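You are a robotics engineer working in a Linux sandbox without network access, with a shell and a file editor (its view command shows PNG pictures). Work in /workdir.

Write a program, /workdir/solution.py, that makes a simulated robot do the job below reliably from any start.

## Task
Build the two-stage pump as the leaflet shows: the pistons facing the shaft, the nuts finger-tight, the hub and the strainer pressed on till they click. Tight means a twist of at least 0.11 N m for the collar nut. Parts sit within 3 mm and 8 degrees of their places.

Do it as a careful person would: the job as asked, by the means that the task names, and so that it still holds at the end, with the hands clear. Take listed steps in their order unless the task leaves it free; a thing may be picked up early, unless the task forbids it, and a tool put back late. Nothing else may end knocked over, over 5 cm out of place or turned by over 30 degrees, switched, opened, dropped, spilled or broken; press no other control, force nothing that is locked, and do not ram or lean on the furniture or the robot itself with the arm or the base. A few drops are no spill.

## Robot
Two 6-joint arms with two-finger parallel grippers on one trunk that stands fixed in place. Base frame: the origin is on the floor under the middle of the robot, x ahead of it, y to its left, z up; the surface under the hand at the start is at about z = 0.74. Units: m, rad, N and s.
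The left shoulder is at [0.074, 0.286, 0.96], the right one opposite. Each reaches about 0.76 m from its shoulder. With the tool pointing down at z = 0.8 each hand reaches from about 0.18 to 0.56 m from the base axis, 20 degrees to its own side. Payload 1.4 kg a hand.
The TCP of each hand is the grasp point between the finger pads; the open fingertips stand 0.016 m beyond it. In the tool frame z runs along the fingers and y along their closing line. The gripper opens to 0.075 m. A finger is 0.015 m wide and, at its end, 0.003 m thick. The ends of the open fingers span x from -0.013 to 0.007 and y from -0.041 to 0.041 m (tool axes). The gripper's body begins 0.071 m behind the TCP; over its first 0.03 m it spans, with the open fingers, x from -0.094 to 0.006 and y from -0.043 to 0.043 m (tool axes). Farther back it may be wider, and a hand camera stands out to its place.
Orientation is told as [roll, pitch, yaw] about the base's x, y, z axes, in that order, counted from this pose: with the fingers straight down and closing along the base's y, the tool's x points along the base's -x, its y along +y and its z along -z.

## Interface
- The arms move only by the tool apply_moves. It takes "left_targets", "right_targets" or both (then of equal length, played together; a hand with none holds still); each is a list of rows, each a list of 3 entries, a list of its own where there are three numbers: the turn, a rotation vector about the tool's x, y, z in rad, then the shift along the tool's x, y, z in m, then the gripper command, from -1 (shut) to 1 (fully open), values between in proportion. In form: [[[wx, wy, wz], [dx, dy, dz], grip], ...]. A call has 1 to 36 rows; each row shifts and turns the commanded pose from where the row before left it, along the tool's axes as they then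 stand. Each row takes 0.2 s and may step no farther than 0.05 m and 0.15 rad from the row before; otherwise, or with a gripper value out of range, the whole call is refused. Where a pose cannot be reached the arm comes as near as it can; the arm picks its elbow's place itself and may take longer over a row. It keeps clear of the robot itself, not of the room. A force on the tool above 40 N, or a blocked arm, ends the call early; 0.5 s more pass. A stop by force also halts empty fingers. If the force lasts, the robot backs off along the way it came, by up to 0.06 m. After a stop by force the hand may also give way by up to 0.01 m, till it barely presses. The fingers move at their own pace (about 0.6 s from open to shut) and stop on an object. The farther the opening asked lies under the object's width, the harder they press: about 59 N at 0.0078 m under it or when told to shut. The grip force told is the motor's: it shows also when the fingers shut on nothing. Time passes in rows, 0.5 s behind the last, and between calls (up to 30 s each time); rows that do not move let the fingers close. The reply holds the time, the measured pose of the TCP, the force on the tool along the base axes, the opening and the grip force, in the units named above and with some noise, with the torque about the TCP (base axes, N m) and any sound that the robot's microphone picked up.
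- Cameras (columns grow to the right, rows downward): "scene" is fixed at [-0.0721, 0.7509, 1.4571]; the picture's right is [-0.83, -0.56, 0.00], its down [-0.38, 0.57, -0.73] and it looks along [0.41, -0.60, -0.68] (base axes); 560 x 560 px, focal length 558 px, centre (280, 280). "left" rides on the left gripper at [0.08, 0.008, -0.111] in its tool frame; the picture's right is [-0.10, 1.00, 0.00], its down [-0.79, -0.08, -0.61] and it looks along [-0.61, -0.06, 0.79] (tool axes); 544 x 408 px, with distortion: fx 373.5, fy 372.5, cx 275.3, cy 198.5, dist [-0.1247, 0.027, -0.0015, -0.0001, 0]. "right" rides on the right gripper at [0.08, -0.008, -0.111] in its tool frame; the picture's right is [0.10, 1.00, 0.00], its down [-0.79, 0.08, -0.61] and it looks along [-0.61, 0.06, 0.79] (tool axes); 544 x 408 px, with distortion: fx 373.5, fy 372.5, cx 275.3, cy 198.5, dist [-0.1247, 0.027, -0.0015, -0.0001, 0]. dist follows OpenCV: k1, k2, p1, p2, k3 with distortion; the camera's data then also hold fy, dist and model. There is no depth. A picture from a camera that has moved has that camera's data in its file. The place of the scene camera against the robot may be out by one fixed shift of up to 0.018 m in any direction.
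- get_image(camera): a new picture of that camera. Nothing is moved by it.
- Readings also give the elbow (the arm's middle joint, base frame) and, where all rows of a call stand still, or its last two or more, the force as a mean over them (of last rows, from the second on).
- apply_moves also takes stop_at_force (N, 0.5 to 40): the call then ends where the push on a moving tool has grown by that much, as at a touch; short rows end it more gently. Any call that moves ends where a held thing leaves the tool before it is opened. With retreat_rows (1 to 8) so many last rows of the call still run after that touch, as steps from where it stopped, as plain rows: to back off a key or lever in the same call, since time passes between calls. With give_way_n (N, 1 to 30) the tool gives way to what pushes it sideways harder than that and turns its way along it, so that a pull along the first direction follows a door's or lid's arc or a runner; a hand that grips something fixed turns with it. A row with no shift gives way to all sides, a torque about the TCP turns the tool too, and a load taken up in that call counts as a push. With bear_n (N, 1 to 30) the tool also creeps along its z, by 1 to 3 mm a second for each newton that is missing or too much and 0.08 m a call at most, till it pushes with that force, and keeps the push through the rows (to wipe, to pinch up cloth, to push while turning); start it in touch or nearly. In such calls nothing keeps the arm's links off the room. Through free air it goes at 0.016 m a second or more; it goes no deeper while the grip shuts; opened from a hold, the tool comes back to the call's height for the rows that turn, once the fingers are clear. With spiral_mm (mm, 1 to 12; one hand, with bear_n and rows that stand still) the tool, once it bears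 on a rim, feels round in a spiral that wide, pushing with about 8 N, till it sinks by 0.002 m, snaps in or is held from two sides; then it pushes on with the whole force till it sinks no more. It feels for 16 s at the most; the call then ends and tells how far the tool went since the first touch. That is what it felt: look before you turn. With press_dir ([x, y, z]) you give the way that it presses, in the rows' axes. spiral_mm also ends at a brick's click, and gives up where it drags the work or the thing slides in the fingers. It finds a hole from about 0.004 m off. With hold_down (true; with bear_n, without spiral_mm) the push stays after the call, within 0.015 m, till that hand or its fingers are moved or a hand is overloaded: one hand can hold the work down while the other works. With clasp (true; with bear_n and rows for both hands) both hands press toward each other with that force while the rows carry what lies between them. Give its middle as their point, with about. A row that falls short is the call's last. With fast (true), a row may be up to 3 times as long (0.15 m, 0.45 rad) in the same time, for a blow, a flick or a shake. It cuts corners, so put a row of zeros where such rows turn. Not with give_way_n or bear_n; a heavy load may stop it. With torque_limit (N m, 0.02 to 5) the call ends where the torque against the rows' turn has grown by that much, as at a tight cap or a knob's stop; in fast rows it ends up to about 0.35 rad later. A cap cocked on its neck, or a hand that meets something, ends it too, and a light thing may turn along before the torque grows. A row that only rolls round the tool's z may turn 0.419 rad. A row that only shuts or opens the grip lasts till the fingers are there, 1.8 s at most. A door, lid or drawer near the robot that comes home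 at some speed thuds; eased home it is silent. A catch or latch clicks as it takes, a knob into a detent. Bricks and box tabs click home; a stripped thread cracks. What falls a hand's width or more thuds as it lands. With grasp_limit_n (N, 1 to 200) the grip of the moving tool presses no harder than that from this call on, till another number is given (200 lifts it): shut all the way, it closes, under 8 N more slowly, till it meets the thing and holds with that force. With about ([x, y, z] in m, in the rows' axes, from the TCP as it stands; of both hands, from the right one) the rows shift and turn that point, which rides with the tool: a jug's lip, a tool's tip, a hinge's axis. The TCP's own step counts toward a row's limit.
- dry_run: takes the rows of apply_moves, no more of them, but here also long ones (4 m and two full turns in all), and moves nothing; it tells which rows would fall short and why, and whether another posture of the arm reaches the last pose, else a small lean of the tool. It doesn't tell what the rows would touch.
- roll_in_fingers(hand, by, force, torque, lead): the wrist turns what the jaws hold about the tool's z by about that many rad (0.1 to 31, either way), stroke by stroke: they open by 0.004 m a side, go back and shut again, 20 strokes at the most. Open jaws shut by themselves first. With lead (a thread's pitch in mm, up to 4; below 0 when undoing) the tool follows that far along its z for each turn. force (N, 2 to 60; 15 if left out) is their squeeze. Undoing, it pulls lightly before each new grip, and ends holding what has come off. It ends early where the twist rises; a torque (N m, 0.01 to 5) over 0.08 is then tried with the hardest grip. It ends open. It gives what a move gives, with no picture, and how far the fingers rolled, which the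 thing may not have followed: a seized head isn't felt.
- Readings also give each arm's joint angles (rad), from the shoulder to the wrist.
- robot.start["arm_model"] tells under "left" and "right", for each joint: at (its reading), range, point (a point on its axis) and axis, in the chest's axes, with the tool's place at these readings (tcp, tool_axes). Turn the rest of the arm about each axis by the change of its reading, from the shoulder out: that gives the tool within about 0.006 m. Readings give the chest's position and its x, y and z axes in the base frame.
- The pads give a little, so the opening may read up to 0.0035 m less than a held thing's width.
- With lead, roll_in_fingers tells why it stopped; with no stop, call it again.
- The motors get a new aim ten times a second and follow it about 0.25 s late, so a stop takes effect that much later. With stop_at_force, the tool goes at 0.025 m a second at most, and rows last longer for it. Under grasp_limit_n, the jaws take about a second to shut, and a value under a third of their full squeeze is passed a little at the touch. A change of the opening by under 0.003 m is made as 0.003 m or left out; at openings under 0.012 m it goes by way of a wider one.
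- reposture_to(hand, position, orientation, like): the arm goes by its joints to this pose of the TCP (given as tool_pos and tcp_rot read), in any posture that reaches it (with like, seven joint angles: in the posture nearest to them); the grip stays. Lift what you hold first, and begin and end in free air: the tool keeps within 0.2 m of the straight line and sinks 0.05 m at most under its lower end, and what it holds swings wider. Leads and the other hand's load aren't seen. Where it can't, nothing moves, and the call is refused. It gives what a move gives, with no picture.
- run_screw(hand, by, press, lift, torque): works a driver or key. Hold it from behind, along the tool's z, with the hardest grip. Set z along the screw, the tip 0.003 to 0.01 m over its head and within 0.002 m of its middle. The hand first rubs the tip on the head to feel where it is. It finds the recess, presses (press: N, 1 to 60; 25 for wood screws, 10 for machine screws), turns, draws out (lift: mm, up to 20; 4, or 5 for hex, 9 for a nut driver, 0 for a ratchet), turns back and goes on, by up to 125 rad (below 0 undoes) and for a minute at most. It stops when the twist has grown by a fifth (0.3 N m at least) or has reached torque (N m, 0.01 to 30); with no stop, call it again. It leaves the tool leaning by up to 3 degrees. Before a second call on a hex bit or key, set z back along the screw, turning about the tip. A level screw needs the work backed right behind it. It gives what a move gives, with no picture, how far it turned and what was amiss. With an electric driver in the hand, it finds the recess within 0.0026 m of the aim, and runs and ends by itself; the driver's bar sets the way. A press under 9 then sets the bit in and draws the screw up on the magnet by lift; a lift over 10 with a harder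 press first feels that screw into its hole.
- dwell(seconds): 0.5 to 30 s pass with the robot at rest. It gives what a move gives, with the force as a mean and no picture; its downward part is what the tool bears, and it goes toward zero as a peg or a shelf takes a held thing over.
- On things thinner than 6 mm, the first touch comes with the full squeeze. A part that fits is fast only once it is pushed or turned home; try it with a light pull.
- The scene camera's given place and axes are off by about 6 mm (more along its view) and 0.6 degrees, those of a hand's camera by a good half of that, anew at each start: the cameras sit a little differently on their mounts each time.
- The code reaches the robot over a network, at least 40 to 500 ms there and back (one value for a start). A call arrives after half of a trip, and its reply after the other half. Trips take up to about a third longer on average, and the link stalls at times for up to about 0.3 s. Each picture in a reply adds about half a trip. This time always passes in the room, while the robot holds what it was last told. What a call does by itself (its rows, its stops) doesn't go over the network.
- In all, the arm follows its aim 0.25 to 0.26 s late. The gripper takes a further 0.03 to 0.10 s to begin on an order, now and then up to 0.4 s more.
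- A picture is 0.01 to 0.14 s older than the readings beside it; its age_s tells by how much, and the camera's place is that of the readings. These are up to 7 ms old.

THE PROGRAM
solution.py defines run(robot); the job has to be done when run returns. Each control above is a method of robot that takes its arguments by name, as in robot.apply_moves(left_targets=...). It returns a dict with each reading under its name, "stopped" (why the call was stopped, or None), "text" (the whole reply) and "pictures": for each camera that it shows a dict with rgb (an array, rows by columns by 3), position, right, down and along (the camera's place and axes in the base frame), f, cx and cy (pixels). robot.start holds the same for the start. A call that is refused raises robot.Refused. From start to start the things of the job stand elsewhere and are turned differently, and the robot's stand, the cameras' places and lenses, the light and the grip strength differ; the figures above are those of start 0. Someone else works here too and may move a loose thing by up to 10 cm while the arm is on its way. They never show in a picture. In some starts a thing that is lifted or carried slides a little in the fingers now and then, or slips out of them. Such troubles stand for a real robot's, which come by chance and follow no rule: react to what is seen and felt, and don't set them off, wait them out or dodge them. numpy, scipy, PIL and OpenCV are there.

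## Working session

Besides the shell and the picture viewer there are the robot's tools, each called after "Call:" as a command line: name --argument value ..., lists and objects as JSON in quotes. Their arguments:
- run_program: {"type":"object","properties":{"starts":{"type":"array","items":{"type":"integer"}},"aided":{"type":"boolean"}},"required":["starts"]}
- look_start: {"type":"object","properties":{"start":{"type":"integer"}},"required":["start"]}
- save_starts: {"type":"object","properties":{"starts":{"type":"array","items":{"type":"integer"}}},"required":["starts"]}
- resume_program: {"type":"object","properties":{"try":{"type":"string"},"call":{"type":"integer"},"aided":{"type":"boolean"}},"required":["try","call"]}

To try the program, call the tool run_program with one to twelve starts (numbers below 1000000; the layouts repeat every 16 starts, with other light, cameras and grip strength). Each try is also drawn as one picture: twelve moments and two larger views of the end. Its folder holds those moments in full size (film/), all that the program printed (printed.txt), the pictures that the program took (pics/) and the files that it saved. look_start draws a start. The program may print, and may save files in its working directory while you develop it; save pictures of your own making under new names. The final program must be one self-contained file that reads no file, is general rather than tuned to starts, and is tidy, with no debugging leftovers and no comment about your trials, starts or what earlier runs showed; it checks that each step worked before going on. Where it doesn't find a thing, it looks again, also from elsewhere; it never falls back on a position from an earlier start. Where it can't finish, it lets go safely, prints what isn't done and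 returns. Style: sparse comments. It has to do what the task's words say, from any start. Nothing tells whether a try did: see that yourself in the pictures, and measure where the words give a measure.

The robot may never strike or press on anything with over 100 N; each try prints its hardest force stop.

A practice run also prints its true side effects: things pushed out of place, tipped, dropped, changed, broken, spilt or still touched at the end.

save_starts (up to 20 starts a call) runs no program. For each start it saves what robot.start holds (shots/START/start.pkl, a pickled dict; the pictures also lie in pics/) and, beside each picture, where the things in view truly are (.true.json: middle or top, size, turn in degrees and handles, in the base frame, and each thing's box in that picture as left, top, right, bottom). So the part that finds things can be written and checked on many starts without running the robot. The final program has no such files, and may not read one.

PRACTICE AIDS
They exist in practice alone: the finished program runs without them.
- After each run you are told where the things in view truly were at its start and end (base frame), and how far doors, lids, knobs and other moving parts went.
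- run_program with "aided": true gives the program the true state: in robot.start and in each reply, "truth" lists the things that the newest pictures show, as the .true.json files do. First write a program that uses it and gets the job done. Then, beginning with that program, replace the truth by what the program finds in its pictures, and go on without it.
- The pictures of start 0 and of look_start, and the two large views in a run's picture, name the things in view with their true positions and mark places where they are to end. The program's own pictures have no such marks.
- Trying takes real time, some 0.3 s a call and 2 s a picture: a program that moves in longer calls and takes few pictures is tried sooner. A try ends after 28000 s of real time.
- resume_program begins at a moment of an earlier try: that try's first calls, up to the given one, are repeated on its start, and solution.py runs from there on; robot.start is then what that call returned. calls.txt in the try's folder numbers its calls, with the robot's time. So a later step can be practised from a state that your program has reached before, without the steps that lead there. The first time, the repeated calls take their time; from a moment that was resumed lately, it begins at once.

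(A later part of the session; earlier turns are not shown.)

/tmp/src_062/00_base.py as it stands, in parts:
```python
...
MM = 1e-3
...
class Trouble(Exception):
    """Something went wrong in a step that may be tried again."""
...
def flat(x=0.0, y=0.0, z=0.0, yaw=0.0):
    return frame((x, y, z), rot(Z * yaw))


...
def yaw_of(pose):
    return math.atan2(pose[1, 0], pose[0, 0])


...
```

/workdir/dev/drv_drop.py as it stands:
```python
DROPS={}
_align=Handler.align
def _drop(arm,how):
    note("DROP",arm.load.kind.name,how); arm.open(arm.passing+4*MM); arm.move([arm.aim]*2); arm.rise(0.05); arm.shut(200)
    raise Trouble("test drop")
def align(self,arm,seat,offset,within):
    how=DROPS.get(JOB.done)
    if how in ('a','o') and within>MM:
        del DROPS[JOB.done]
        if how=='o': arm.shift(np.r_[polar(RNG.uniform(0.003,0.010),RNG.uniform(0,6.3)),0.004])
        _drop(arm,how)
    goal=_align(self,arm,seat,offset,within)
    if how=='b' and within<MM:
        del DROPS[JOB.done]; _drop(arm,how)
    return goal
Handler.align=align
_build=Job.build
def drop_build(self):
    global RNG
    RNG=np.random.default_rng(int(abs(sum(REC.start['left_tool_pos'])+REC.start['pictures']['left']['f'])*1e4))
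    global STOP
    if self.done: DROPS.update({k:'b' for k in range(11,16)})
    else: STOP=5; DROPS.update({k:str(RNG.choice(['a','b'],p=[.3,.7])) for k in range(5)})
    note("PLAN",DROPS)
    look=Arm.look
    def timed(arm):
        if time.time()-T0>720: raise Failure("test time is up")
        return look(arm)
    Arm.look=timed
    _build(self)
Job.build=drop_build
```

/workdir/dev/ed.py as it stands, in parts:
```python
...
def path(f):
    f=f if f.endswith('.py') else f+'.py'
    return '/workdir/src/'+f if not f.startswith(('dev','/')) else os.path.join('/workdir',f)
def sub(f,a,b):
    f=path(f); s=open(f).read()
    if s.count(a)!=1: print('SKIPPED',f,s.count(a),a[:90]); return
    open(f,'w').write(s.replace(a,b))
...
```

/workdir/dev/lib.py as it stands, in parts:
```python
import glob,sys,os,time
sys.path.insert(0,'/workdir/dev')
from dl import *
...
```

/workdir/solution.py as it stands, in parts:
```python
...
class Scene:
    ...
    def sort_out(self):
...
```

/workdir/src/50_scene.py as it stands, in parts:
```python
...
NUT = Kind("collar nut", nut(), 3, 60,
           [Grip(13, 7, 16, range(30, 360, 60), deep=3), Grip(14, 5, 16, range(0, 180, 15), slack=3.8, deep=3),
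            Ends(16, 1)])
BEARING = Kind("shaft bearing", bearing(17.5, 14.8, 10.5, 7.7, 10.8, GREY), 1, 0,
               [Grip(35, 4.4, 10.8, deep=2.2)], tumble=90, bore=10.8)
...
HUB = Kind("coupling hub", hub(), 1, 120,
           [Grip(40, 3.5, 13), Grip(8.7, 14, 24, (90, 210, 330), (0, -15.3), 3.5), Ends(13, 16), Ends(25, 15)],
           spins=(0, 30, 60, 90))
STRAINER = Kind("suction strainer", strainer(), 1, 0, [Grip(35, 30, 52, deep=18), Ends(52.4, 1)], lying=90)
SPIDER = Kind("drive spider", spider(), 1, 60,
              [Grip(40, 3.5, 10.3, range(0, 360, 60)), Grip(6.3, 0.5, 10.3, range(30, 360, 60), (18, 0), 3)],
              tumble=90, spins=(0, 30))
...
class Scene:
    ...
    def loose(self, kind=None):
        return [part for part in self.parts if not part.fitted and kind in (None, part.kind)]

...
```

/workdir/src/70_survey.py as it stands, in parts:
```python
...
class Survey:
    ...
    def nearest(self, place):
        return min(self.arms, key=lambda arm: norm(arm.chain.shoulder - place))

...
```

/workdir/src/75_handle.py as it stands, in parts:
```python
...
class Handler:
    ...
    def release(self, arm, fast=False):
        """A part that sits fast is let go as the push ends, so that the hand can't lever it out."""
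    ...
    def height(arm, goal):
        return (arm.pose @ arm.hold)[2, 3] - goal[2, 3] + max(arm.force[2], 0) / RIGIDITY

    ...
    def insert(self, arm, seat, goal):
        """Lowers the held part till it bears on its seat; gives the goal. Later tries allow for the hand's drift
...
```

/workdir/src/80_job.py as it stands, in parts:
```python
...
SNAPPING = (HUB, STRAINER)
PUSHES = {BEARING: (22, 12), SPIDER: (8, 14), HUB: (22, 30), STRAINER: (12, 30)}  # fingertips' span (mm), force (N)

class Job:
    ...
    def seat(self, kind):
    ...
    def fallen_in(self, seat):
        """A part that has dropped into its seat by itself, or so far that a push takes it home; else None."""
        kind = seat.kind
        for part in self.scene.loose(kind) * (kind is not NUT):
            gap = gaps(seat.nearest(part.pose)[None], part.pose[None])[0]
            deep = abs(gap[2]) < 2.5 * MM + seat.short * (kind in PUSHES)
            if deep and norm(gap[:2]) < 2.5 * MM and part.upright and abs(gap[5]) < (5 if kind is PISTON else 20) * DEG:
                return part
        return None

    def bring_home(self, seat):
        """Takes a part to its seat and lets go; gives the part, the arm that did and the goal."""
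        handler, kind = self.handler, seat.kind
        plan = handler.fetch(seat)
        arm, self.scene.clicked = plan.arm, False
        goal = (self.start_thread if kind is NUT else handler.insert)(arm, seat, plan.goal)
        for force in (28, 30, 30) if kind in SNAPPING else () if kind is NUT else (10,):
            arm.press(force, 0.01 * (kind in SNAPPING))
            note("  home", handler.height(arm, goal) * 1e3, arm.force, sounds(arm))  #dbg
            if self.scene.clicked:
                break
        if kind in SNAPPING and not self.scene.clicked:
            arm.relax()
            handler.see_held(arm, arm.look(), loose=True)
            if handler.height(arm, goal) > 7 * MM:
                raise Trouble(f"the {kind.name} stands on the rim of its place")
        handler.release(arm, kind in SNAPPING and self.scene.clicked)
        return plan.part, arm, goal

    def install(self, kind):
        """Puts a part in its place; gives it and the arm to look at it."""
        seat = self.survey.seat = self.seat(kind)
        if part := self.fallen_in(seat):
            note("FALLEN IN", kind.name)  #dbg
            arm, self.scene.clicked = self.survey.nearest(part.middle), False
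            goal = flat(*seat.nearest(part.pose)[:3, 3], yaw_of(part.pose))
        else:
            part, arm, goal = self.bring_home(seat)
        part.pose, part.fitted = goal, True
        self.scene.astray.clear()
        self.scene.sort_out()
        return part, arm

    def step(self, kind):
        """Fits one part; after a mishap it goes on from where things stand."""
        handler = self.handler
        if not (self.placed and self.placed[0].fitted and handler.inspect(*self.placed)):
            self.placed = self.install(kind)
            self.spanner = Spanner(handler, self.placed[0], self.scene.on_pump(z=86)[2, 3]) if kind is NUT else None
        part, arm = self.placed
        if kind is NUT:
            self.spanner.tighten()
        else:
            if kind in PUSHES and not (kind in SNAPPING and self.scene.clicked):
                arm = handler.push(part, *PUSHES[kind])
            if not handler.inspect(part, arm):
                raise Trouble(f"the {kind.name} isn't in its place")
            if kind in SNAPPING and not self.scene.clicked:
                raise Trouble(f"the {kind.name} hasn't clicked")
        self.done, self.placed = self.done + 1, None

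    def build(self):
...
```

Call:
resume_program --try "064_start185" --call 586

```text
start 185: the program crashed; ended at 1085 s after 1 calls; force stops 0; side effects: none; picture: runs/065_start185/film.png
truly, at the start (base frame, m): drive shaft middle [0.286, 0.182, 0.79], turned -11.0 degrees; idler gear middle [0.602, 0.296, 0.761], turned -147.0 degrees; port plate middle [0.402, 0.43, 0.749], turned -90.0 degrees; eccentric bearing middle [0.599, 0.102, 0.747], turned -110.0 degrees; piston element middle [0.3, -0.098, 0.753], turned -163.0 degrees; piston element middle [0.343, 0.01, 0.753], turned 89.0 degrees; piston element middle [0.44, -0.245, 0.753], turned -5.0 degrees; bearing carrier middle [0.596, 0.44, 0.749], turned -106.0 degrees; shaft bearing middle [0.414, -0.097, 0.745], turned 59.0 degrees; bronze spacer middle [0.618, -0.206, 0.745], turned 3.0 degrees; drive spider middle [0.582, 0.183, 0.745], turned 168.0 degrees; collar nut middle [0.36, -0.105, 0.748], turned -159.0 degrees; collar nut middle [0.232, 0.105, 0.748], turned 12.0 degrees; collar nut middle [0.549, 0.01, 0.748], turned -17.0 degrees; coupling hub middle [0.37, -0.249, 0.752], turned 72.0 degrees; suction strainer middle [0.325, 0.158, 0.758], turned 120.0 degrees
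truly, at the end (base frame, m): drive shaft middle [0.45, 0.1, 0.811], turned -13.0 degrees; idler gear middle [0.45, 0.07, 0.781], turned 174.0 degrees; port plate middle [0.45, 0.099, 0.793], turned -90.0 degrees; eccentric bearing middle [0.452, 0.099, 0.809], turned -85.0 degrees; piston element middle [0.487, 0.079, 0.805], turned -30.0 degrees; piston element middle [0.414, 0.079, 0.805], turned -150.0 degrees; piston element middle [0.45, 0.141, 0.805], turned 91.0 degrees; bearing carrier middle [0.45, 0.111, 0.828], turned -90.0 degrees; shaft bearing middle [0.414, -0.097, 0.745], turned 59.0 degrees; bronze spacer middle [0.618, -0.206, 0.745], turned 3.0 degrees; drive spider middle [0.582, 0.183, 0.745], turned 168.0 degrees; collar nut middle [0.491, 0.076, 0.834], turned 118.0 degrees; collar nut middle [0.409, 0.076, 0.834], turned -20.0 degrees; collar nut middle [0.45, 0.147, 0.834], turned -79.0 degrees; coupling hub middle [0.37, -0.249, 0.752], turned 72.0 degrees; suction strainer middle [0.353, -0.055, 0.766], turned 66.0 degrees
Traceback (most recent call last):
  File "solution.py", line 3062, in run
    job.build()
    ~~~~~~~~~^^
  File "solution.py", line 3183, in drop_build
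    RNG=np.random.default_rng(int(abs(sum(REC.start['left_tool_pos'])+REC.start['pictures']['left']['f'])*1e4))
                                                                      ~~~~~~~~~~~~~~~~~~~~~^^^^^^^^
KeyError: 'left'
```

```bash
cd /workdir; grep -E "DROP|perch|FALLEN|SEARCH|TROUBLE|pushed|fitted|STATE|lead" runs/065_start185/log.txt | cut -c1-170 | head -60
```

```text
(no output)
```

```bash
cd /workdir; sed -i "s/+REC.start\['pictures'\]\['left'\]\['f'\]//; s/>720/>600/" dev/drv_drop.py; ./mk dbg drv_drop -r 064_start185:11
```

```text
064_start185 [' 586 STATE 11 real 1227 s sim 1.08e+03 rss 241 max 241\n']
UNDEFINED align RNG
3196 lines
```

Call:
resume_program --try "064_start185" --call 586

```text
start 185: the program ran to its end; ended at 1505 s after 312 calls; force stops 0; side effects: none; picture: runs/066_start185/film.png
truly, at the start (base frame, m): drive shaft middle [0.286, 0.182, 0.79], turned -11.0 degrees; idler gear middle [0.602, 0.296, 0.761], turned -147.0 degrees; port plate middle [0.402, 0.43, 0.749], turned -90.0 degrees; eccentric bearing middle [0.599, 0.102, 0.747], turned -110.0 degrees; piston element middle [0.3, -0.098, 0.753], turned -163.0 degrees; piston element middle [0.343, 0.01, 0.753], turned 89.0 degrees; piston element middle [0.44, -0.245, 0.753], turned -5.0 degrees; bearing carrier middle [0.596, 0.44, 0.749], turned -106.0 degrees; shaft bearing middle [0.414, -0.097, 0.745], turned 59.0 degrees; bronze spacer middle [0.618, -0.206, 0.745], turned 3.0 degrees; drive spider middle [0.582, 0.183, 0.745], turned 168.0 degrees; collar nut middle [0.36, -0.105, 0.748], turned -159.0 degrees; collar nut middle [0.232, 0.105, 0.748], turned 12.0 degrees; collar nut middle [0.549, 0.01, 0.748],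 turned -17.0 degrees; coupling hub middle [0.37, -0.249, 0.752], turned 72.0 degrees; suction strainer middle [0.325, 0.158, 0.758], turned 120.0 degrees
truly, at the end (base frame, m): drive shaft middle [0.45, 0.1, 0.811], turned -13.0 degrees; port plate middle [0.45, 0.099, 0.793], turned -90.0 degrees; piston element middle [0.414, 0.079, 0.805], turned -150.0 degrees; piston element middle [0.45, 0.141, 0.805], turned 91.0 degrees; bearing carrier middle [0.45, 0.111, 0.828], turned -90.0 degrees; shaft bearing middle [0.451, 0.1, 0.832], turned 90.0 degrees; bronze spacer middle [0.45, 0.1, 0.842], turned 16.0 degrees; drive spider middle [0.582, 0.183, 0.745], turned 168.0 degrees; collar nut middle [0.491, 0.076, 0.834], turned 118.0 degrees; collar nut middle [0.409, 0.076, 0.834], turned -20.0 degrees; collar nut middle [0.45, 0.147, 0.834], turned -79.0 degrees; coupling hub middle [0.451, 0.099, 0.862], turned 90.0 degrees; suction strainer middle [0.353, -0.055, 0.766], turned 66.0 degrees; gear board middle [0.44, 0.29, 0.75], turned -90.0 degrees
Trying again: test drop.
Trying again: test drop.
Trying again: test drop.
Trying again: the coupling hub hasn't clicked.
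Trying again: the coupling hub hasn't clicked.
Trying again: the coupling hub hasn't clicked.
Trying again: the coupling hub hasn't clicked.
Trying again: the coupling hub hasn't clicked.
Trying again: the coupling hub hasn't clicked.
Trying again: the coupling hub hasn't clicked.
Trying again: the coupling hub hasn't clicked.
Trying again: the coupling hub hasn't clicked.
Trying again: the coupling hub hasn't clicked.
Trying again: the coupling hub hasn't clicked.
Trying again: the coupling hub hasn't clicked.
Trying again: the coupling hub hasn't clicked.
Stopped: the coupling hub hasn't clicked. Not done: coupling hub, suction strainer, drive spider.
```

```bash
cd /workdir; grep -E "DROP|perch|FALLEN|SEARCH|TROUBLE|pushed|fitted|STATE|lead" runs/066_start185/log.txt | cut -c1-170 | head -60
```

```text
 603   fitted drive shaft 0.581 54.4 [-0.1 -0.0 -0.0 4.2 -7.7 -7.5] [0.3 0.2 21.3 1.2 8.7 -233.3]
 607   fitted drive shaft 0.57 55.5 [-0.0 -0.0 -0.0 -2.1 -6.9 -2.7] [0.3 0.2 21.3 -1.6 2.1 -236.0]
 612   fitted drive shaft 0.574 54.7 [-0.0 -0.0 0.0 -0.3 -0.9 -2.3] [0.3 0.2 21.3 -2.0 1.3 -238.3]
 612 DROP shaft bearing b
 616 TROUBLE test drop 
 617 SEARCH shaft bearing [0.446 0.092 0.909]
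 623   perch shaft bearing 0 [0.752 0.181 0.830] [-0.309 -0.069 -0.958] 2.89
 623 FALLEN IN shaft bearing
 627   pushed 0.693 [-0.5 1.3 11.5] 
 631   fitted shaft bearing 0.693 108 [-0.3 0.1 -0.2 -3.5 -4.9 0.0] [0.1 0.4 86.3 -4.1 -4.4 -238.4]
 631 STATE 12 real 54 s sim 1.14e+03 rss 197 max 231
 651   fitted drive shaft 0.262 43.3 [-0.0 0.0 0.0 -1.1 -1.6 -0.7] [0.2 0.2 21.3 -3.3 -0.2 -238.9]
 656   fitted drive shaft 0.369 69.2 [-0.0 0.0 -0.0 -0.1 -3.4 1.1] [0.2 0.2 21.3 -2.6 -2.1 -237.2]
 659   fitted drive shaft 0.278 52.6 [-0.0 -0.0 -0.0 2.9 -1.9 -1.1] [0.2 0.2 21.2 0.1 -4.4 -238.3]
 661 DROP bronze spacer b
 665 TROUBLE test drop 
 666 SEARCH bronze spacer [0.442 0.093 0.913]
 673   perch bronze spacer 0 [0.639 0.159 0.976] [0.820 -0.112 1.342] 9.22
 706   fitted drive shaft 0.519 52.7 [0.0 0.0 -0.0 -1.3 1.9 1.2] [0.2 0.2 21.2 -3.7 -0.1 -236.0]
 710   fitted drive shaft 0.502 48.9 [0.0 -0.0 0.0 6.6 2.3 -0.5] [0.2 0.1 21.3 3.2 1.3 -236.5]
 713   fitted drive shaft 0.602 54.6 [-0.0 0.0 0.0 -4.2 -0.7 -0.1] [0.2 0.2 21.3 -1.1 1.2 -236.6]
 720   fitted bronze spacer 0.566 53.9 [-0.2 0.3 -0.2 -7.4 -4.6 -0.0] [0.3 0.5 97.3 -9.6 -1.6 -498.3]
 720 STATE 13 real 206 s sim 1.26e+03 rss 233 max 232
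 734   fitted drive shaft 0.438 13.5 [0.0 0.0 0.0 -0.4 3.1 0.2] [0.3 0.2 21.3 -1.1 4.3 -236.3]
 737   fitted drive shaft 0.435 20.8 [-0.005 0.004 0.005 -0.829 -0.928 0.281] [0.3 0.2 21.3 -2.0 3.5 -236.1]
 745   fitted drive shaft 0 0 [0.000 0.000 0.000 0.000 0.000 0.000] [0.3 0.2 21.3 -2.0 3.5 -236.1]
 748   fitted drive shaft 0.442 20.8 [-0.0 0.0 0.0 -1.3 -1.7 0.3] [0.2 0.2 21.3 -3.5 2.0 -235.7]
 752 DROP coupling hub b
 756 TROUBLE test drop 
 756 SEARCH coupling hub [0.445 0.095 0.901]
 763   perch coupling hub 0 [0.635 0.301 0.999] [-0.4 -0.4 2.4] 0.794
 763 FALLEN IN coupling hub
 767   pushed -2.14 [-2.0 -0.2 26.7] 
 771   fitted coupling hub 0.488 330 [-0.1 -0.7 0.8 2.8 -1.6 -10.0] [1.1 0.6 108.1 3.4 1.5 1857.9]
 771 TROUBLE the coupling hub hasn't clicked 
 773   fitted coupling hub 0.544 331 [-0.0 -0.2 0.4 -12.0 1.5 -2.6] [1.3 0.6 108.5 -6.3 -8.6 1855.3]
 779   pushed -2.93 [-1.9 0.3 26.5] 
 783   fitted coupling hub 0.567 334 [-0.2 0.0 0.2 -8.6 -1.8 -7.7] [1.3 0.5 108.7 -10.6 -17.9 1847.6]
 783 TROUBLE the coupling hub hasn't clicked 
 785   fitted coupling hub 0.564 334 [-0.0 0.0 0.2 -4.8 1.6 0.2] [1.3 0.4 108.9 -15.4 -21.2 1847.8]
 789   pushed -3.86 [-3.0 0.6 25.4] 
 793   fitted coupling hub 0.586 329 [0.1 0.1 0.1 -3.5 1.3 -28.0] [1.1 0.5 109.0 -18.7 -23.7 1819.8]
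 793 TROUBLE the coupling hub hasn't clicked 
 795   fitted coupling hub 0.589 329 [0.0 0.1 0.1 -0.9 0.6 -2.7] [1.1 0.4 109.1 -19.9 -24.1 1817.0]
 799   pushed -3.67 [-2.6 0.6 26.8] 
 803   fitted coupling hub 0.591 331 [-0.1 0.1 0.1 -0.7 0.0 -24.4] [1.0 0.3 109.1 -20.0 -25.0 1792.7]
 803 TROUBLE the coupling hub hasn't clicked 
 805   fitted coupling hub 0.602 332 [-0.0 0.1 0.1 0.6 1.8 -2.5] [0.9 0.3 109.2 -21.1 -23.1 1790.1]
 809   pushed -4.34 [-3.4 0.4 27.0] 
 813   fitted coupling hub 0.608 328 [-0.0 -0.0 0.1 2.4 0.6 -24.4] [1.0 0.3 109.4 -19.5 -20.8 1765.7]
 813 TROUBLE the coupling hub hasn't clicked 
 815   fitted coupling hub 0.605 330 [0.0 0.0 0.1 -0.1 0.2 -2.9] [0.9 0.3 109.4 -19.7 -20.7 1762.9]
 819   pushed -4.3 [-2.9 1.0 26.9] 
 823   fitted coupling hub 0.609 330 [-0.0 0.1 0.1 -0.1 -0.0 -26.8] [0.9 0.2 109.5 -19.4 -21.0 1736.0]
 823 TROUBLE the coupling hub hasn't clicked 
 825   fitted coupling hub 0.604 329 [-0.004 0.011 0.071 0.092 1.304 -0.572] [0.8 0.2 109.6 -20.5 -20.0 1735.5]
 829   pushed -5.04 [-2.3 0.3 27.9] 
 833   fitted coupling hub 0.614 327 [0.4 -0.0 0.1 1.4 5.8 -10.5] [0.8 0.6 109.6 -24.4 -14.5 1724.9]
 833 TROUBLE the coupling hub hasn't clicked 
 835   fitted coupling hub 0.611 328 [0.0 0.0 0.0 -0.5 -2.0 0.0] [0.8 0.6 109.6 -23.0 -16.4 1724.9]
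```

```bash
cd /workdir; for d in runs/055_* runs/054_* runs/061_* runs/062_*; do [ -f $d/log.txt ] && awk '/STATE 13 /{f=1} /STATE 15 /{f=0} f&&/pushed/{print FILENAME, $0}' $d/log.txt; done | cut -c1-100 | head; grep -l "clicked\|on the rim" runs/05[4-9]_*/printed.txt runs/06[0-2]_*/printed.txt; cat > /tmp/e6.py <<'E'
import sys; sys.path.insert(0,'/workdir/dev')
from ed import *
sub('80_job','PUSHES = {BEARING: (22, 12), SPIDER: (8, 14), HUB: (22, 30), STRAINER: (12, 30)}  #','PUSHES = {BEARING: (22, 12), SPIDER: (8, 14)}  #')
sub('80_job','self.scene.loose(kind) * (kind is not NUT):','self.scene.loose(kind) * (kind not in (NUT, *SNAPPING)):')
sub('80_job','''            if handler.height(arm, goal) > 7 * MM:
                raise Trouble(f"the {kind.name} stands on the rim of its place")
        handler.release(arm, kind in SNAPPING and self.scene.clicked)
''','''            raise Trouble(f"the {kind.name} hasn't clicked")
        handler.release(arm, kind in SNAPPING)
''')
sub('80_job','''            arm, self.scene.clicked = self.survey.nearest(part.middle), False
            goal = flat(*seat.nearest(part.pose)[:3, 3], yaw_of(part.pose))
''','''            arm, goal = self.survey.nearest(part.middle), flat(*seat.nearest(part.pose)[:3, 3], yaw_of(part.pose))
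''')
sub('80_job','''            if kind in PUSHES and not (kind in SNAPPING and self.scene.clicked):
''','''            if kind in PUSHES:
''')
sub('80_job','''            if kind in SNAPPING and not self.scene.clicked:
                raise Trouble(f"the {kind.name} hasn't clicked")
        self.done''','''        self.done''')
sub('dev/drv_drop.py',"for k in range(11,16)","for k in range(13,16)")
sub('dev/drv_drop.py',">600",">540")
E
python /tmp/e6.py; ./mk dbg drv_drop -r 064_start185:11; sed -n '/def fallen_in/,/def build/p' src/80_job.py; grep -n "clicked" src/*.py | grep -v 80_job
```

```text
runs/055_start136/log.txt  818   pushed -1.09 [2.7 -0.8 29.4] heard: snap
runs/054_start121/log.txt  726   pushed -1.42 [3.7 -0.7 29.4] heard: snap
runs/061_start153/log.txt  683   pushed -1.95 [2.0 -0.7 28.2] heard: snap
runs/061_start156/log.txt  802   pushed -2.38 [-2.0 2.0 27.5] heard: snap
runs/062_start172/log.txt  914   pushed -2.27 [-3.1 3.0 26.9] heard: snap
064_start185 [' 586 STATE 11 real 1227 s sim 1.08e+03 rss 241 max 241\n']
UNDEFINED align RNG
3192 lines
    def fallen_in(self, seat):
        """A part that has dropped into its seat by itself, or so far that a push takes it home; else None."""
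        kind = seat.kind
        for part in self.scene.loose(kind) * (kind not in (NUT, *SNAPPING)):
            gap = gaps(seat.nearest(part.pose)[None], part.pose[None])[0]
            deep = abs(gap[2]) < 2.5 * MM + seat.short * (kind in PUSHES)
            if deep and norm(gap[:2]) < 2.5 * MM and part.upright and abs(gap[5]) < (5 if kind is PISTON else 20) * DEG:
                return part
        return None

    def bring_home(self, seat):
        """Takes a part to its seat and lets go; gives the part, the arm that did and the goal."""
        handler, kind = self.handler, seat.kind
        plan = handler.fetch(seat)
        arm, self.scene.clicked = plan.arm, False
        goal = (self.start_thread if kind is NUT else handler.insert)(arm, seat, plan.goal)
        for force in (28, 30, 30) if kind in SNAPPING else () if kind is NUT else (10,):
            arm.press(force, 0.01 * (kind in SNAPPING))
            note("  home", handler.height(arm, goal) * 1e3, arm.force, sounds(arm))  #dbg
            if self.scene.clicked:
                break
        if kind in SNAPPING and not self.scene.clicked:
            arm.relax()
            handler.see_held(arm, arm.look(), loose=True)
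            raise Trouble(f"the {kind.name} hasn't clicked")
        handler.release(arm, kind in SNAPPING)
        return plan.part, arm, goal

    def install(self, kind):
        """Puts a part in its place; gives it and the arm to look at it."""
        seat = self.survey.seat = self.seat(kind)
        if part := self.fallen_in(seat):
            note("FALLEN IN", kind.name)  #dbg
            arm, goal = self.survey.nearest(part.middle), flat(*seat.nearest(part.pose)[:3, 3], yaw_of(part.pose))
        else:
            part, arm, goal = self.bring_home(seat)
        part.pose, part.fitted = goal, True
        self.scene.astray.clear()
        self.scene.sort_out()
        return part, arm

    def step(self, kind):
        """Fits one part; after a mishap it goes on from where things stand."""
        handler = self.handler
        if not (self.placed and self.placed[0].fitted and handler.inspect(*self.placed)):
            self.placed = self.install(kind)
            self.spanner = Spanner(handler, self.placed[0], self.scene.on_pump(z=86)[2, 3]) if kind is NUT else None
        part, arm = self.placed
        if kind is NUT:
            self.spanner.tighten()
        else:
            if kind in PUSHES:
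                arm = handler.push(part, *PUSHES[kind])
            if not handler.inspect(part, arm):
                raise Trouble(f"the {kind.name} isn't in its place")
        self.done, self.placed = self.done + 1, None

    def build(self):
src/40_arm.py:50:            self.scene.clicked = sound != "pop"
src/50_scene.py:225:    Parts of the `astray` kinds may lie on anything and in any way. `clicked` tells that a snap fit was heard."""
src/50_scene.py:228:        self.pump, self.guesses, self.parts, self.astray, self.clicked = None, [], [], set(), False
```

Call:
resume_program --try "064_start185" --call 586

```text
start 185: the program crashed; ended at 1507 s after 320 calls; force stops 0; side effects: tp strainer is still touched; picture: runs/067_start185/film.png
truly, at the start (base frame, m): drive shaft middle [0.286, 0.182, 0.79], turned -11.0 degrees; idler gear middle [0.602, 0.296, 0.761], turned -147.0 degrees; port plate middle [0.402, 0.43, 0.749], turned -90.0 degrees; eccentric bearing middle [0.599, 0.102, 0.747], turned -110.0 degrees; piston element middle [0.3, -0.098, 0.753], turned -163.0 degrees; piston element middle [0.343, 0.01, 0.753], turned 89.0 degrees; piston element middle [0.44, -0.245, 0.753], turned -5.0 degrees; bearing carrier middle [0.596, 0.44, 0.749], turned -106.0 degrees; shaft bearing middle [0.414, -0.097, 0.745], turned 59.0 degrees; bronze spacer middle [0.618, -0.206, 0.745], turned 3.0 degrees; drive spider middle [0.582, 0.183, 0.745], turned 168.0 degrees; collar nut middle [0.36, -0.105, 0.748], turned -159.0 degrees; collar nut middle [0.232, 0.105, 0.748], turned 12.0 degrees; collar nut middle [0.549, 0.01, 0.748], turned -17.0 degrees; coupling hub middle [0.37, -0.249, 0.752], turned 72.0 degrees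; suction strainer middle [0.325, 0.158, 0.758], turned 120.0 degrees
truly, at the end (base frame, m): port plate middle [0.45, 0.099, 0.793], turned -90.0 degrees; piston element middle [0.414, 0.079, 0.805], turned -150.0 degrees; piston element middle [0.45, 0.141, 0.805], turned 91.0 degrees; bearing carrier middle [0.45, 0.111, 0.828], turned -90.0 degrees; shaft bearing middle [0.45, 0.1, 0.832], turned 90.0 degrees; drive spider middle [0.582, 0.183, 0.745], turned 168.0 degrees; collar nut middle [0.409, 0.076, 0.834], turned -20.0 degrees; collar nut middle [0.45, 0.147, 0.834], turned -78.0 degrees; coupling hub middle [0.45, 0.1, 0.861], turned 106.0 degrees; suction strainer middle [0.286, -0.016, 0.784], turned 50.0 degrees; gear board middle [0.44, 0.29, 0.75], turned -90.0 degrees
Trying again: test drop.
Trying again: test drop.
Trying again: the suction strainer hasn't clicked.
Trying again: the suction strainer hasn't clicked.
Trying again: the suction strainer hasn't clicked.
Stopped: test time is up. Not done: suction strainer, drive spider.
Traceback (most recent call last):
  File "solution.py", line 3063, in run
    job.clear_off()
    ~~~~~~~~~~~~~^^
  File "solution.py", line 3046, in clear_off
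    way(arm)
    ~~~^^^^^
  File "solution.py", line 2573, in put_aside
    self.set_down(arm, plan.goal)
    ~~~~~~~~~~~~~^^^^^^^^^^^^^^^^
  File "solution.py", line 2540, in set_down
    seen = self.see_held(arm, arm.look(), needed=False)
                              ~~~~~~~~^^
  File "solution.py", line 3186, in timed
    if time.time()-T0>540: raise Failure("test time is up")
                           ^^^^^^^^^^^^^^^^^^^^^^^^^^^^^^^^
<run_path>.Failure: test time is up
```

```bash
cd /workdir; grep -E "DROP|perch|FALLEN|SEARCH|TROUBLE|pushed|home|STATE|lead|tool" runs/067_start185/log.txt | cut -c1-150 | head -40
```

```text
 586 shaft bearing left 0.718 True tool [13.9 0.0] [0.404 -0.103 0.745] 35
 609   home 6.44 [1.0 -0.1 9.7] 
 616   pushed 0.696 [2.0 0.2 12.7] 
 620 STATE 12 real 65 s sim 1.12e+03 rss 188 max 195
 620 bronze spacer right 1.92 True tool [24.2 -0.0] [0.606 -0.216 0.745] 24
 650   home -3.06 [-2.6 -0.4 9.9] 
 655 STATE 13 real 112 s sim 1.16e+03 rss 188 max 195
 655 coupling hub right 1.84 True tool [24.2 0.0] [0.356 -0.256 0.753] 40
 681 DROP coupling hub b
 685 TROUBLE test drop 
 685 SEARCH coupling hub [0.446 0.095 0.907]
 692   perch coupling hub 0 [0.623 0.299 0.999] [-0.5 0.2 2.4] 0.671
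 692 coupling hub left 0.0915 True tool [7.6 0.2] [0.443 0.094 0.862] 40
 712   home -0.557 [-0.4 -0.1 25.8] heard: snap
 717 STATE 14 real 207 s sim 1.27e+03 rss 233 max 232
 717 suction strainer left 0.0836 True tool [7.0 0.0] [0.342 -0.059 0.766] 35
 751 DROP suction strainer b
 755 TROUBLE test drop 
 756 SEARCH suction strainer [0.356 0.095 0.863]
 762   perch suction strainer 12 [0.670 0.639 1.000] [-0.076 0.597 0.911] 0.561
 762 suction strainer left 0.0871 True tool [7.3 -0.5] [0.355 0.096 0.800] 35
 792   home 0.0154 [-4.5 1.5 26.9] 
 793   home -3.24 [-4.3 1.4 27.7] 
 794   home -4.25 [-3.7 0.4 28.6] 
 796 TROUBLE the suction strainer hasn't clicked 
 803 suction strainer left 0.0837 True tool [7.0 -0.0] [0.279 -0.020 0.766] 35
 825   home 0.248 [-5.2 1.1 27.6] 
 826   home -2.96 [-5.8 0.8 28.7] 
 827   home -3.88 [-6.7 0.7 28.6] 
 829 TROUBLE the suction strainer hasn't clicked 
 836 suction strainer left 0.0837 True tool [7.0 -0.0] [0.279 -0.019 0.766] 35
 868   home -0.669 [-6.4 0.6 26.7] 
 869   home -3.71 [-5.4 0.6 27.6] 
 870   home -4.19 [-5.9 0.3 29.9] 
 872 TROUBLE the suction strainer hasn't clicked 
 879 suction strainer left 0.0837 True tool [7.0 -0.0] [0.279 -0.019 0.766] 35
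 902   home -0.35 [-5.7 0.5 27.3] 
 903   home -3.67 [-6.3 0.5 27.5] 
 904   home -4 [-8.8 0.9 30.3] 
```

```bash
cd /workdir; for d in 055_start136 054_start121 061_start153 061_start156 062_start172; do awk '/STATE /{s=$3} /pushed.*snap/{print FILENAME, "after state", s}' runs/$d/log.txt; done; cat > /tmp/e7.py <<'E'
import sys; sys.path.insert(0,'/workdir/dev')
from ed import *
sub('80_job','PUSHES = {BEARING: (22, 12), SPIDER: (8, 14)}  #','PUSHES = {BEARING: (22, 12), SPIDER: (8, 14), HUB: (22, 30), STRAINER: (12, 30)}  #')
sub('80_job','(kind not in (NUT, *SNAPPING)):','(kind not in (NUT, HUB)):')
sub('80_job','''            raise Trouble(f"the {kind.name} hasn't clicked")
        handler.release(arm, kind in SNAPPING)
''','''            if handler.height(arm, goal) > 7 * MM:
                raise Trouble(f"the {kind.name} stands on the rim of its place")
        handler.release(arm, kind in SNAPPING and self.scene.clicked)
''')
sub('80_job','''            arm, goal = self.survey.nearest(part.middle), flat(*seat.nearest(part.pose)[:3, 3], yaw_of(part.pose))
''','''            arm, self.scene.clicked = self.survey.nearest(part.middle), False
            goal = flat(*seat.nearest(part.pose)[:3, 3], yaw_of(part.pose))
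''')
sub('80_job','''            if kind in PUSHES:
''','''            if kind in PUSHES and not (kind in SNAPPING and self.scene.clicked):
''')
sub('80_job','''                raise Trouble(f"the {kind.name} isn't in its place")
        self.done''','''                raise Trouble(f"the {kind.name} isn't in its place")
            if kind in SNAPPING and not self.scene.clicked:
                if kind is HUB:  # its jaws may turn the fingertips aside, so it is gripped and pressed anew
                    part.fitted = False
                    self.scene.sort_out()
                raise Trouble(f"the {kind.name} hasn't clicked")
        self.done''')
E
python /tmp/e7.py; ./mk final; cp solution.py /tmp/final_068.py; awk 'length>120' solution.py | head -3; grep -n "dbg\|note(\|show(" solution.py | head; python -m pyflakes solution.py 2>/dev/null | head -5; diff /tmp/final_056.py solution.py | grep -c '^[<>]'; diff <(sed -n '/def install/,/def build/p' /tmp/src_062/80_job.py) <(sed -n '/def bring_home/,/def build/p' src/80_job.py); python -c "import solution"
```

```text
runs/055_start136/log.txt after state 14
runs/054_start121/log.txt after state 14
runs/061_start153/log.txt after state 14
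runs/061_start156/log.txt after state 14
runs/062_start172/log.txt after state 14
3019 lines
144
1,3c1,3
<     def install(self, kind):
<         """Puts a part in its place; gives it and the arm that did."""
<         handler, seat = self.handler, self.seat(kind)
---
>     def bring_home(self, seat):
>         """Takes a part to its seat and lets go; gives the part, the arm that did and the goal."""
>         handler, kind = self.handler, seat.kind
5,6c5
<         arm, part = plan.arm, plan.part
<         self.scene.clicked = False
---
>         arm, self.scene.clicked = plan.arm, False
18a18,28
>         return plan.part, arm, goal
> 
>     def install(self, kind):
>         """Puts a part in its place; gives it and the arm to look at it."""
>         seat = self.survey.seat = self.seat(kind)
>         if part := self.fallen_in(seat):
>             note("FALLEN IN", kind.name)  #dbg
>             arm, self.scene.clicked = self.survey.nearest(part.middle), False
>             goal = flat(*seat.nearest(part.pose)[:3, 3], yaw_of(part.pose))
>         else:
>             part, arm, goal = self.bring_home(seat)
38a49,51
>                 if kind is HUB:  # its jaws may turn the fingertips aside, so it is gripped and pressed anew
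>                     part.fitted = False
>                     self.scene.sort_out()
```

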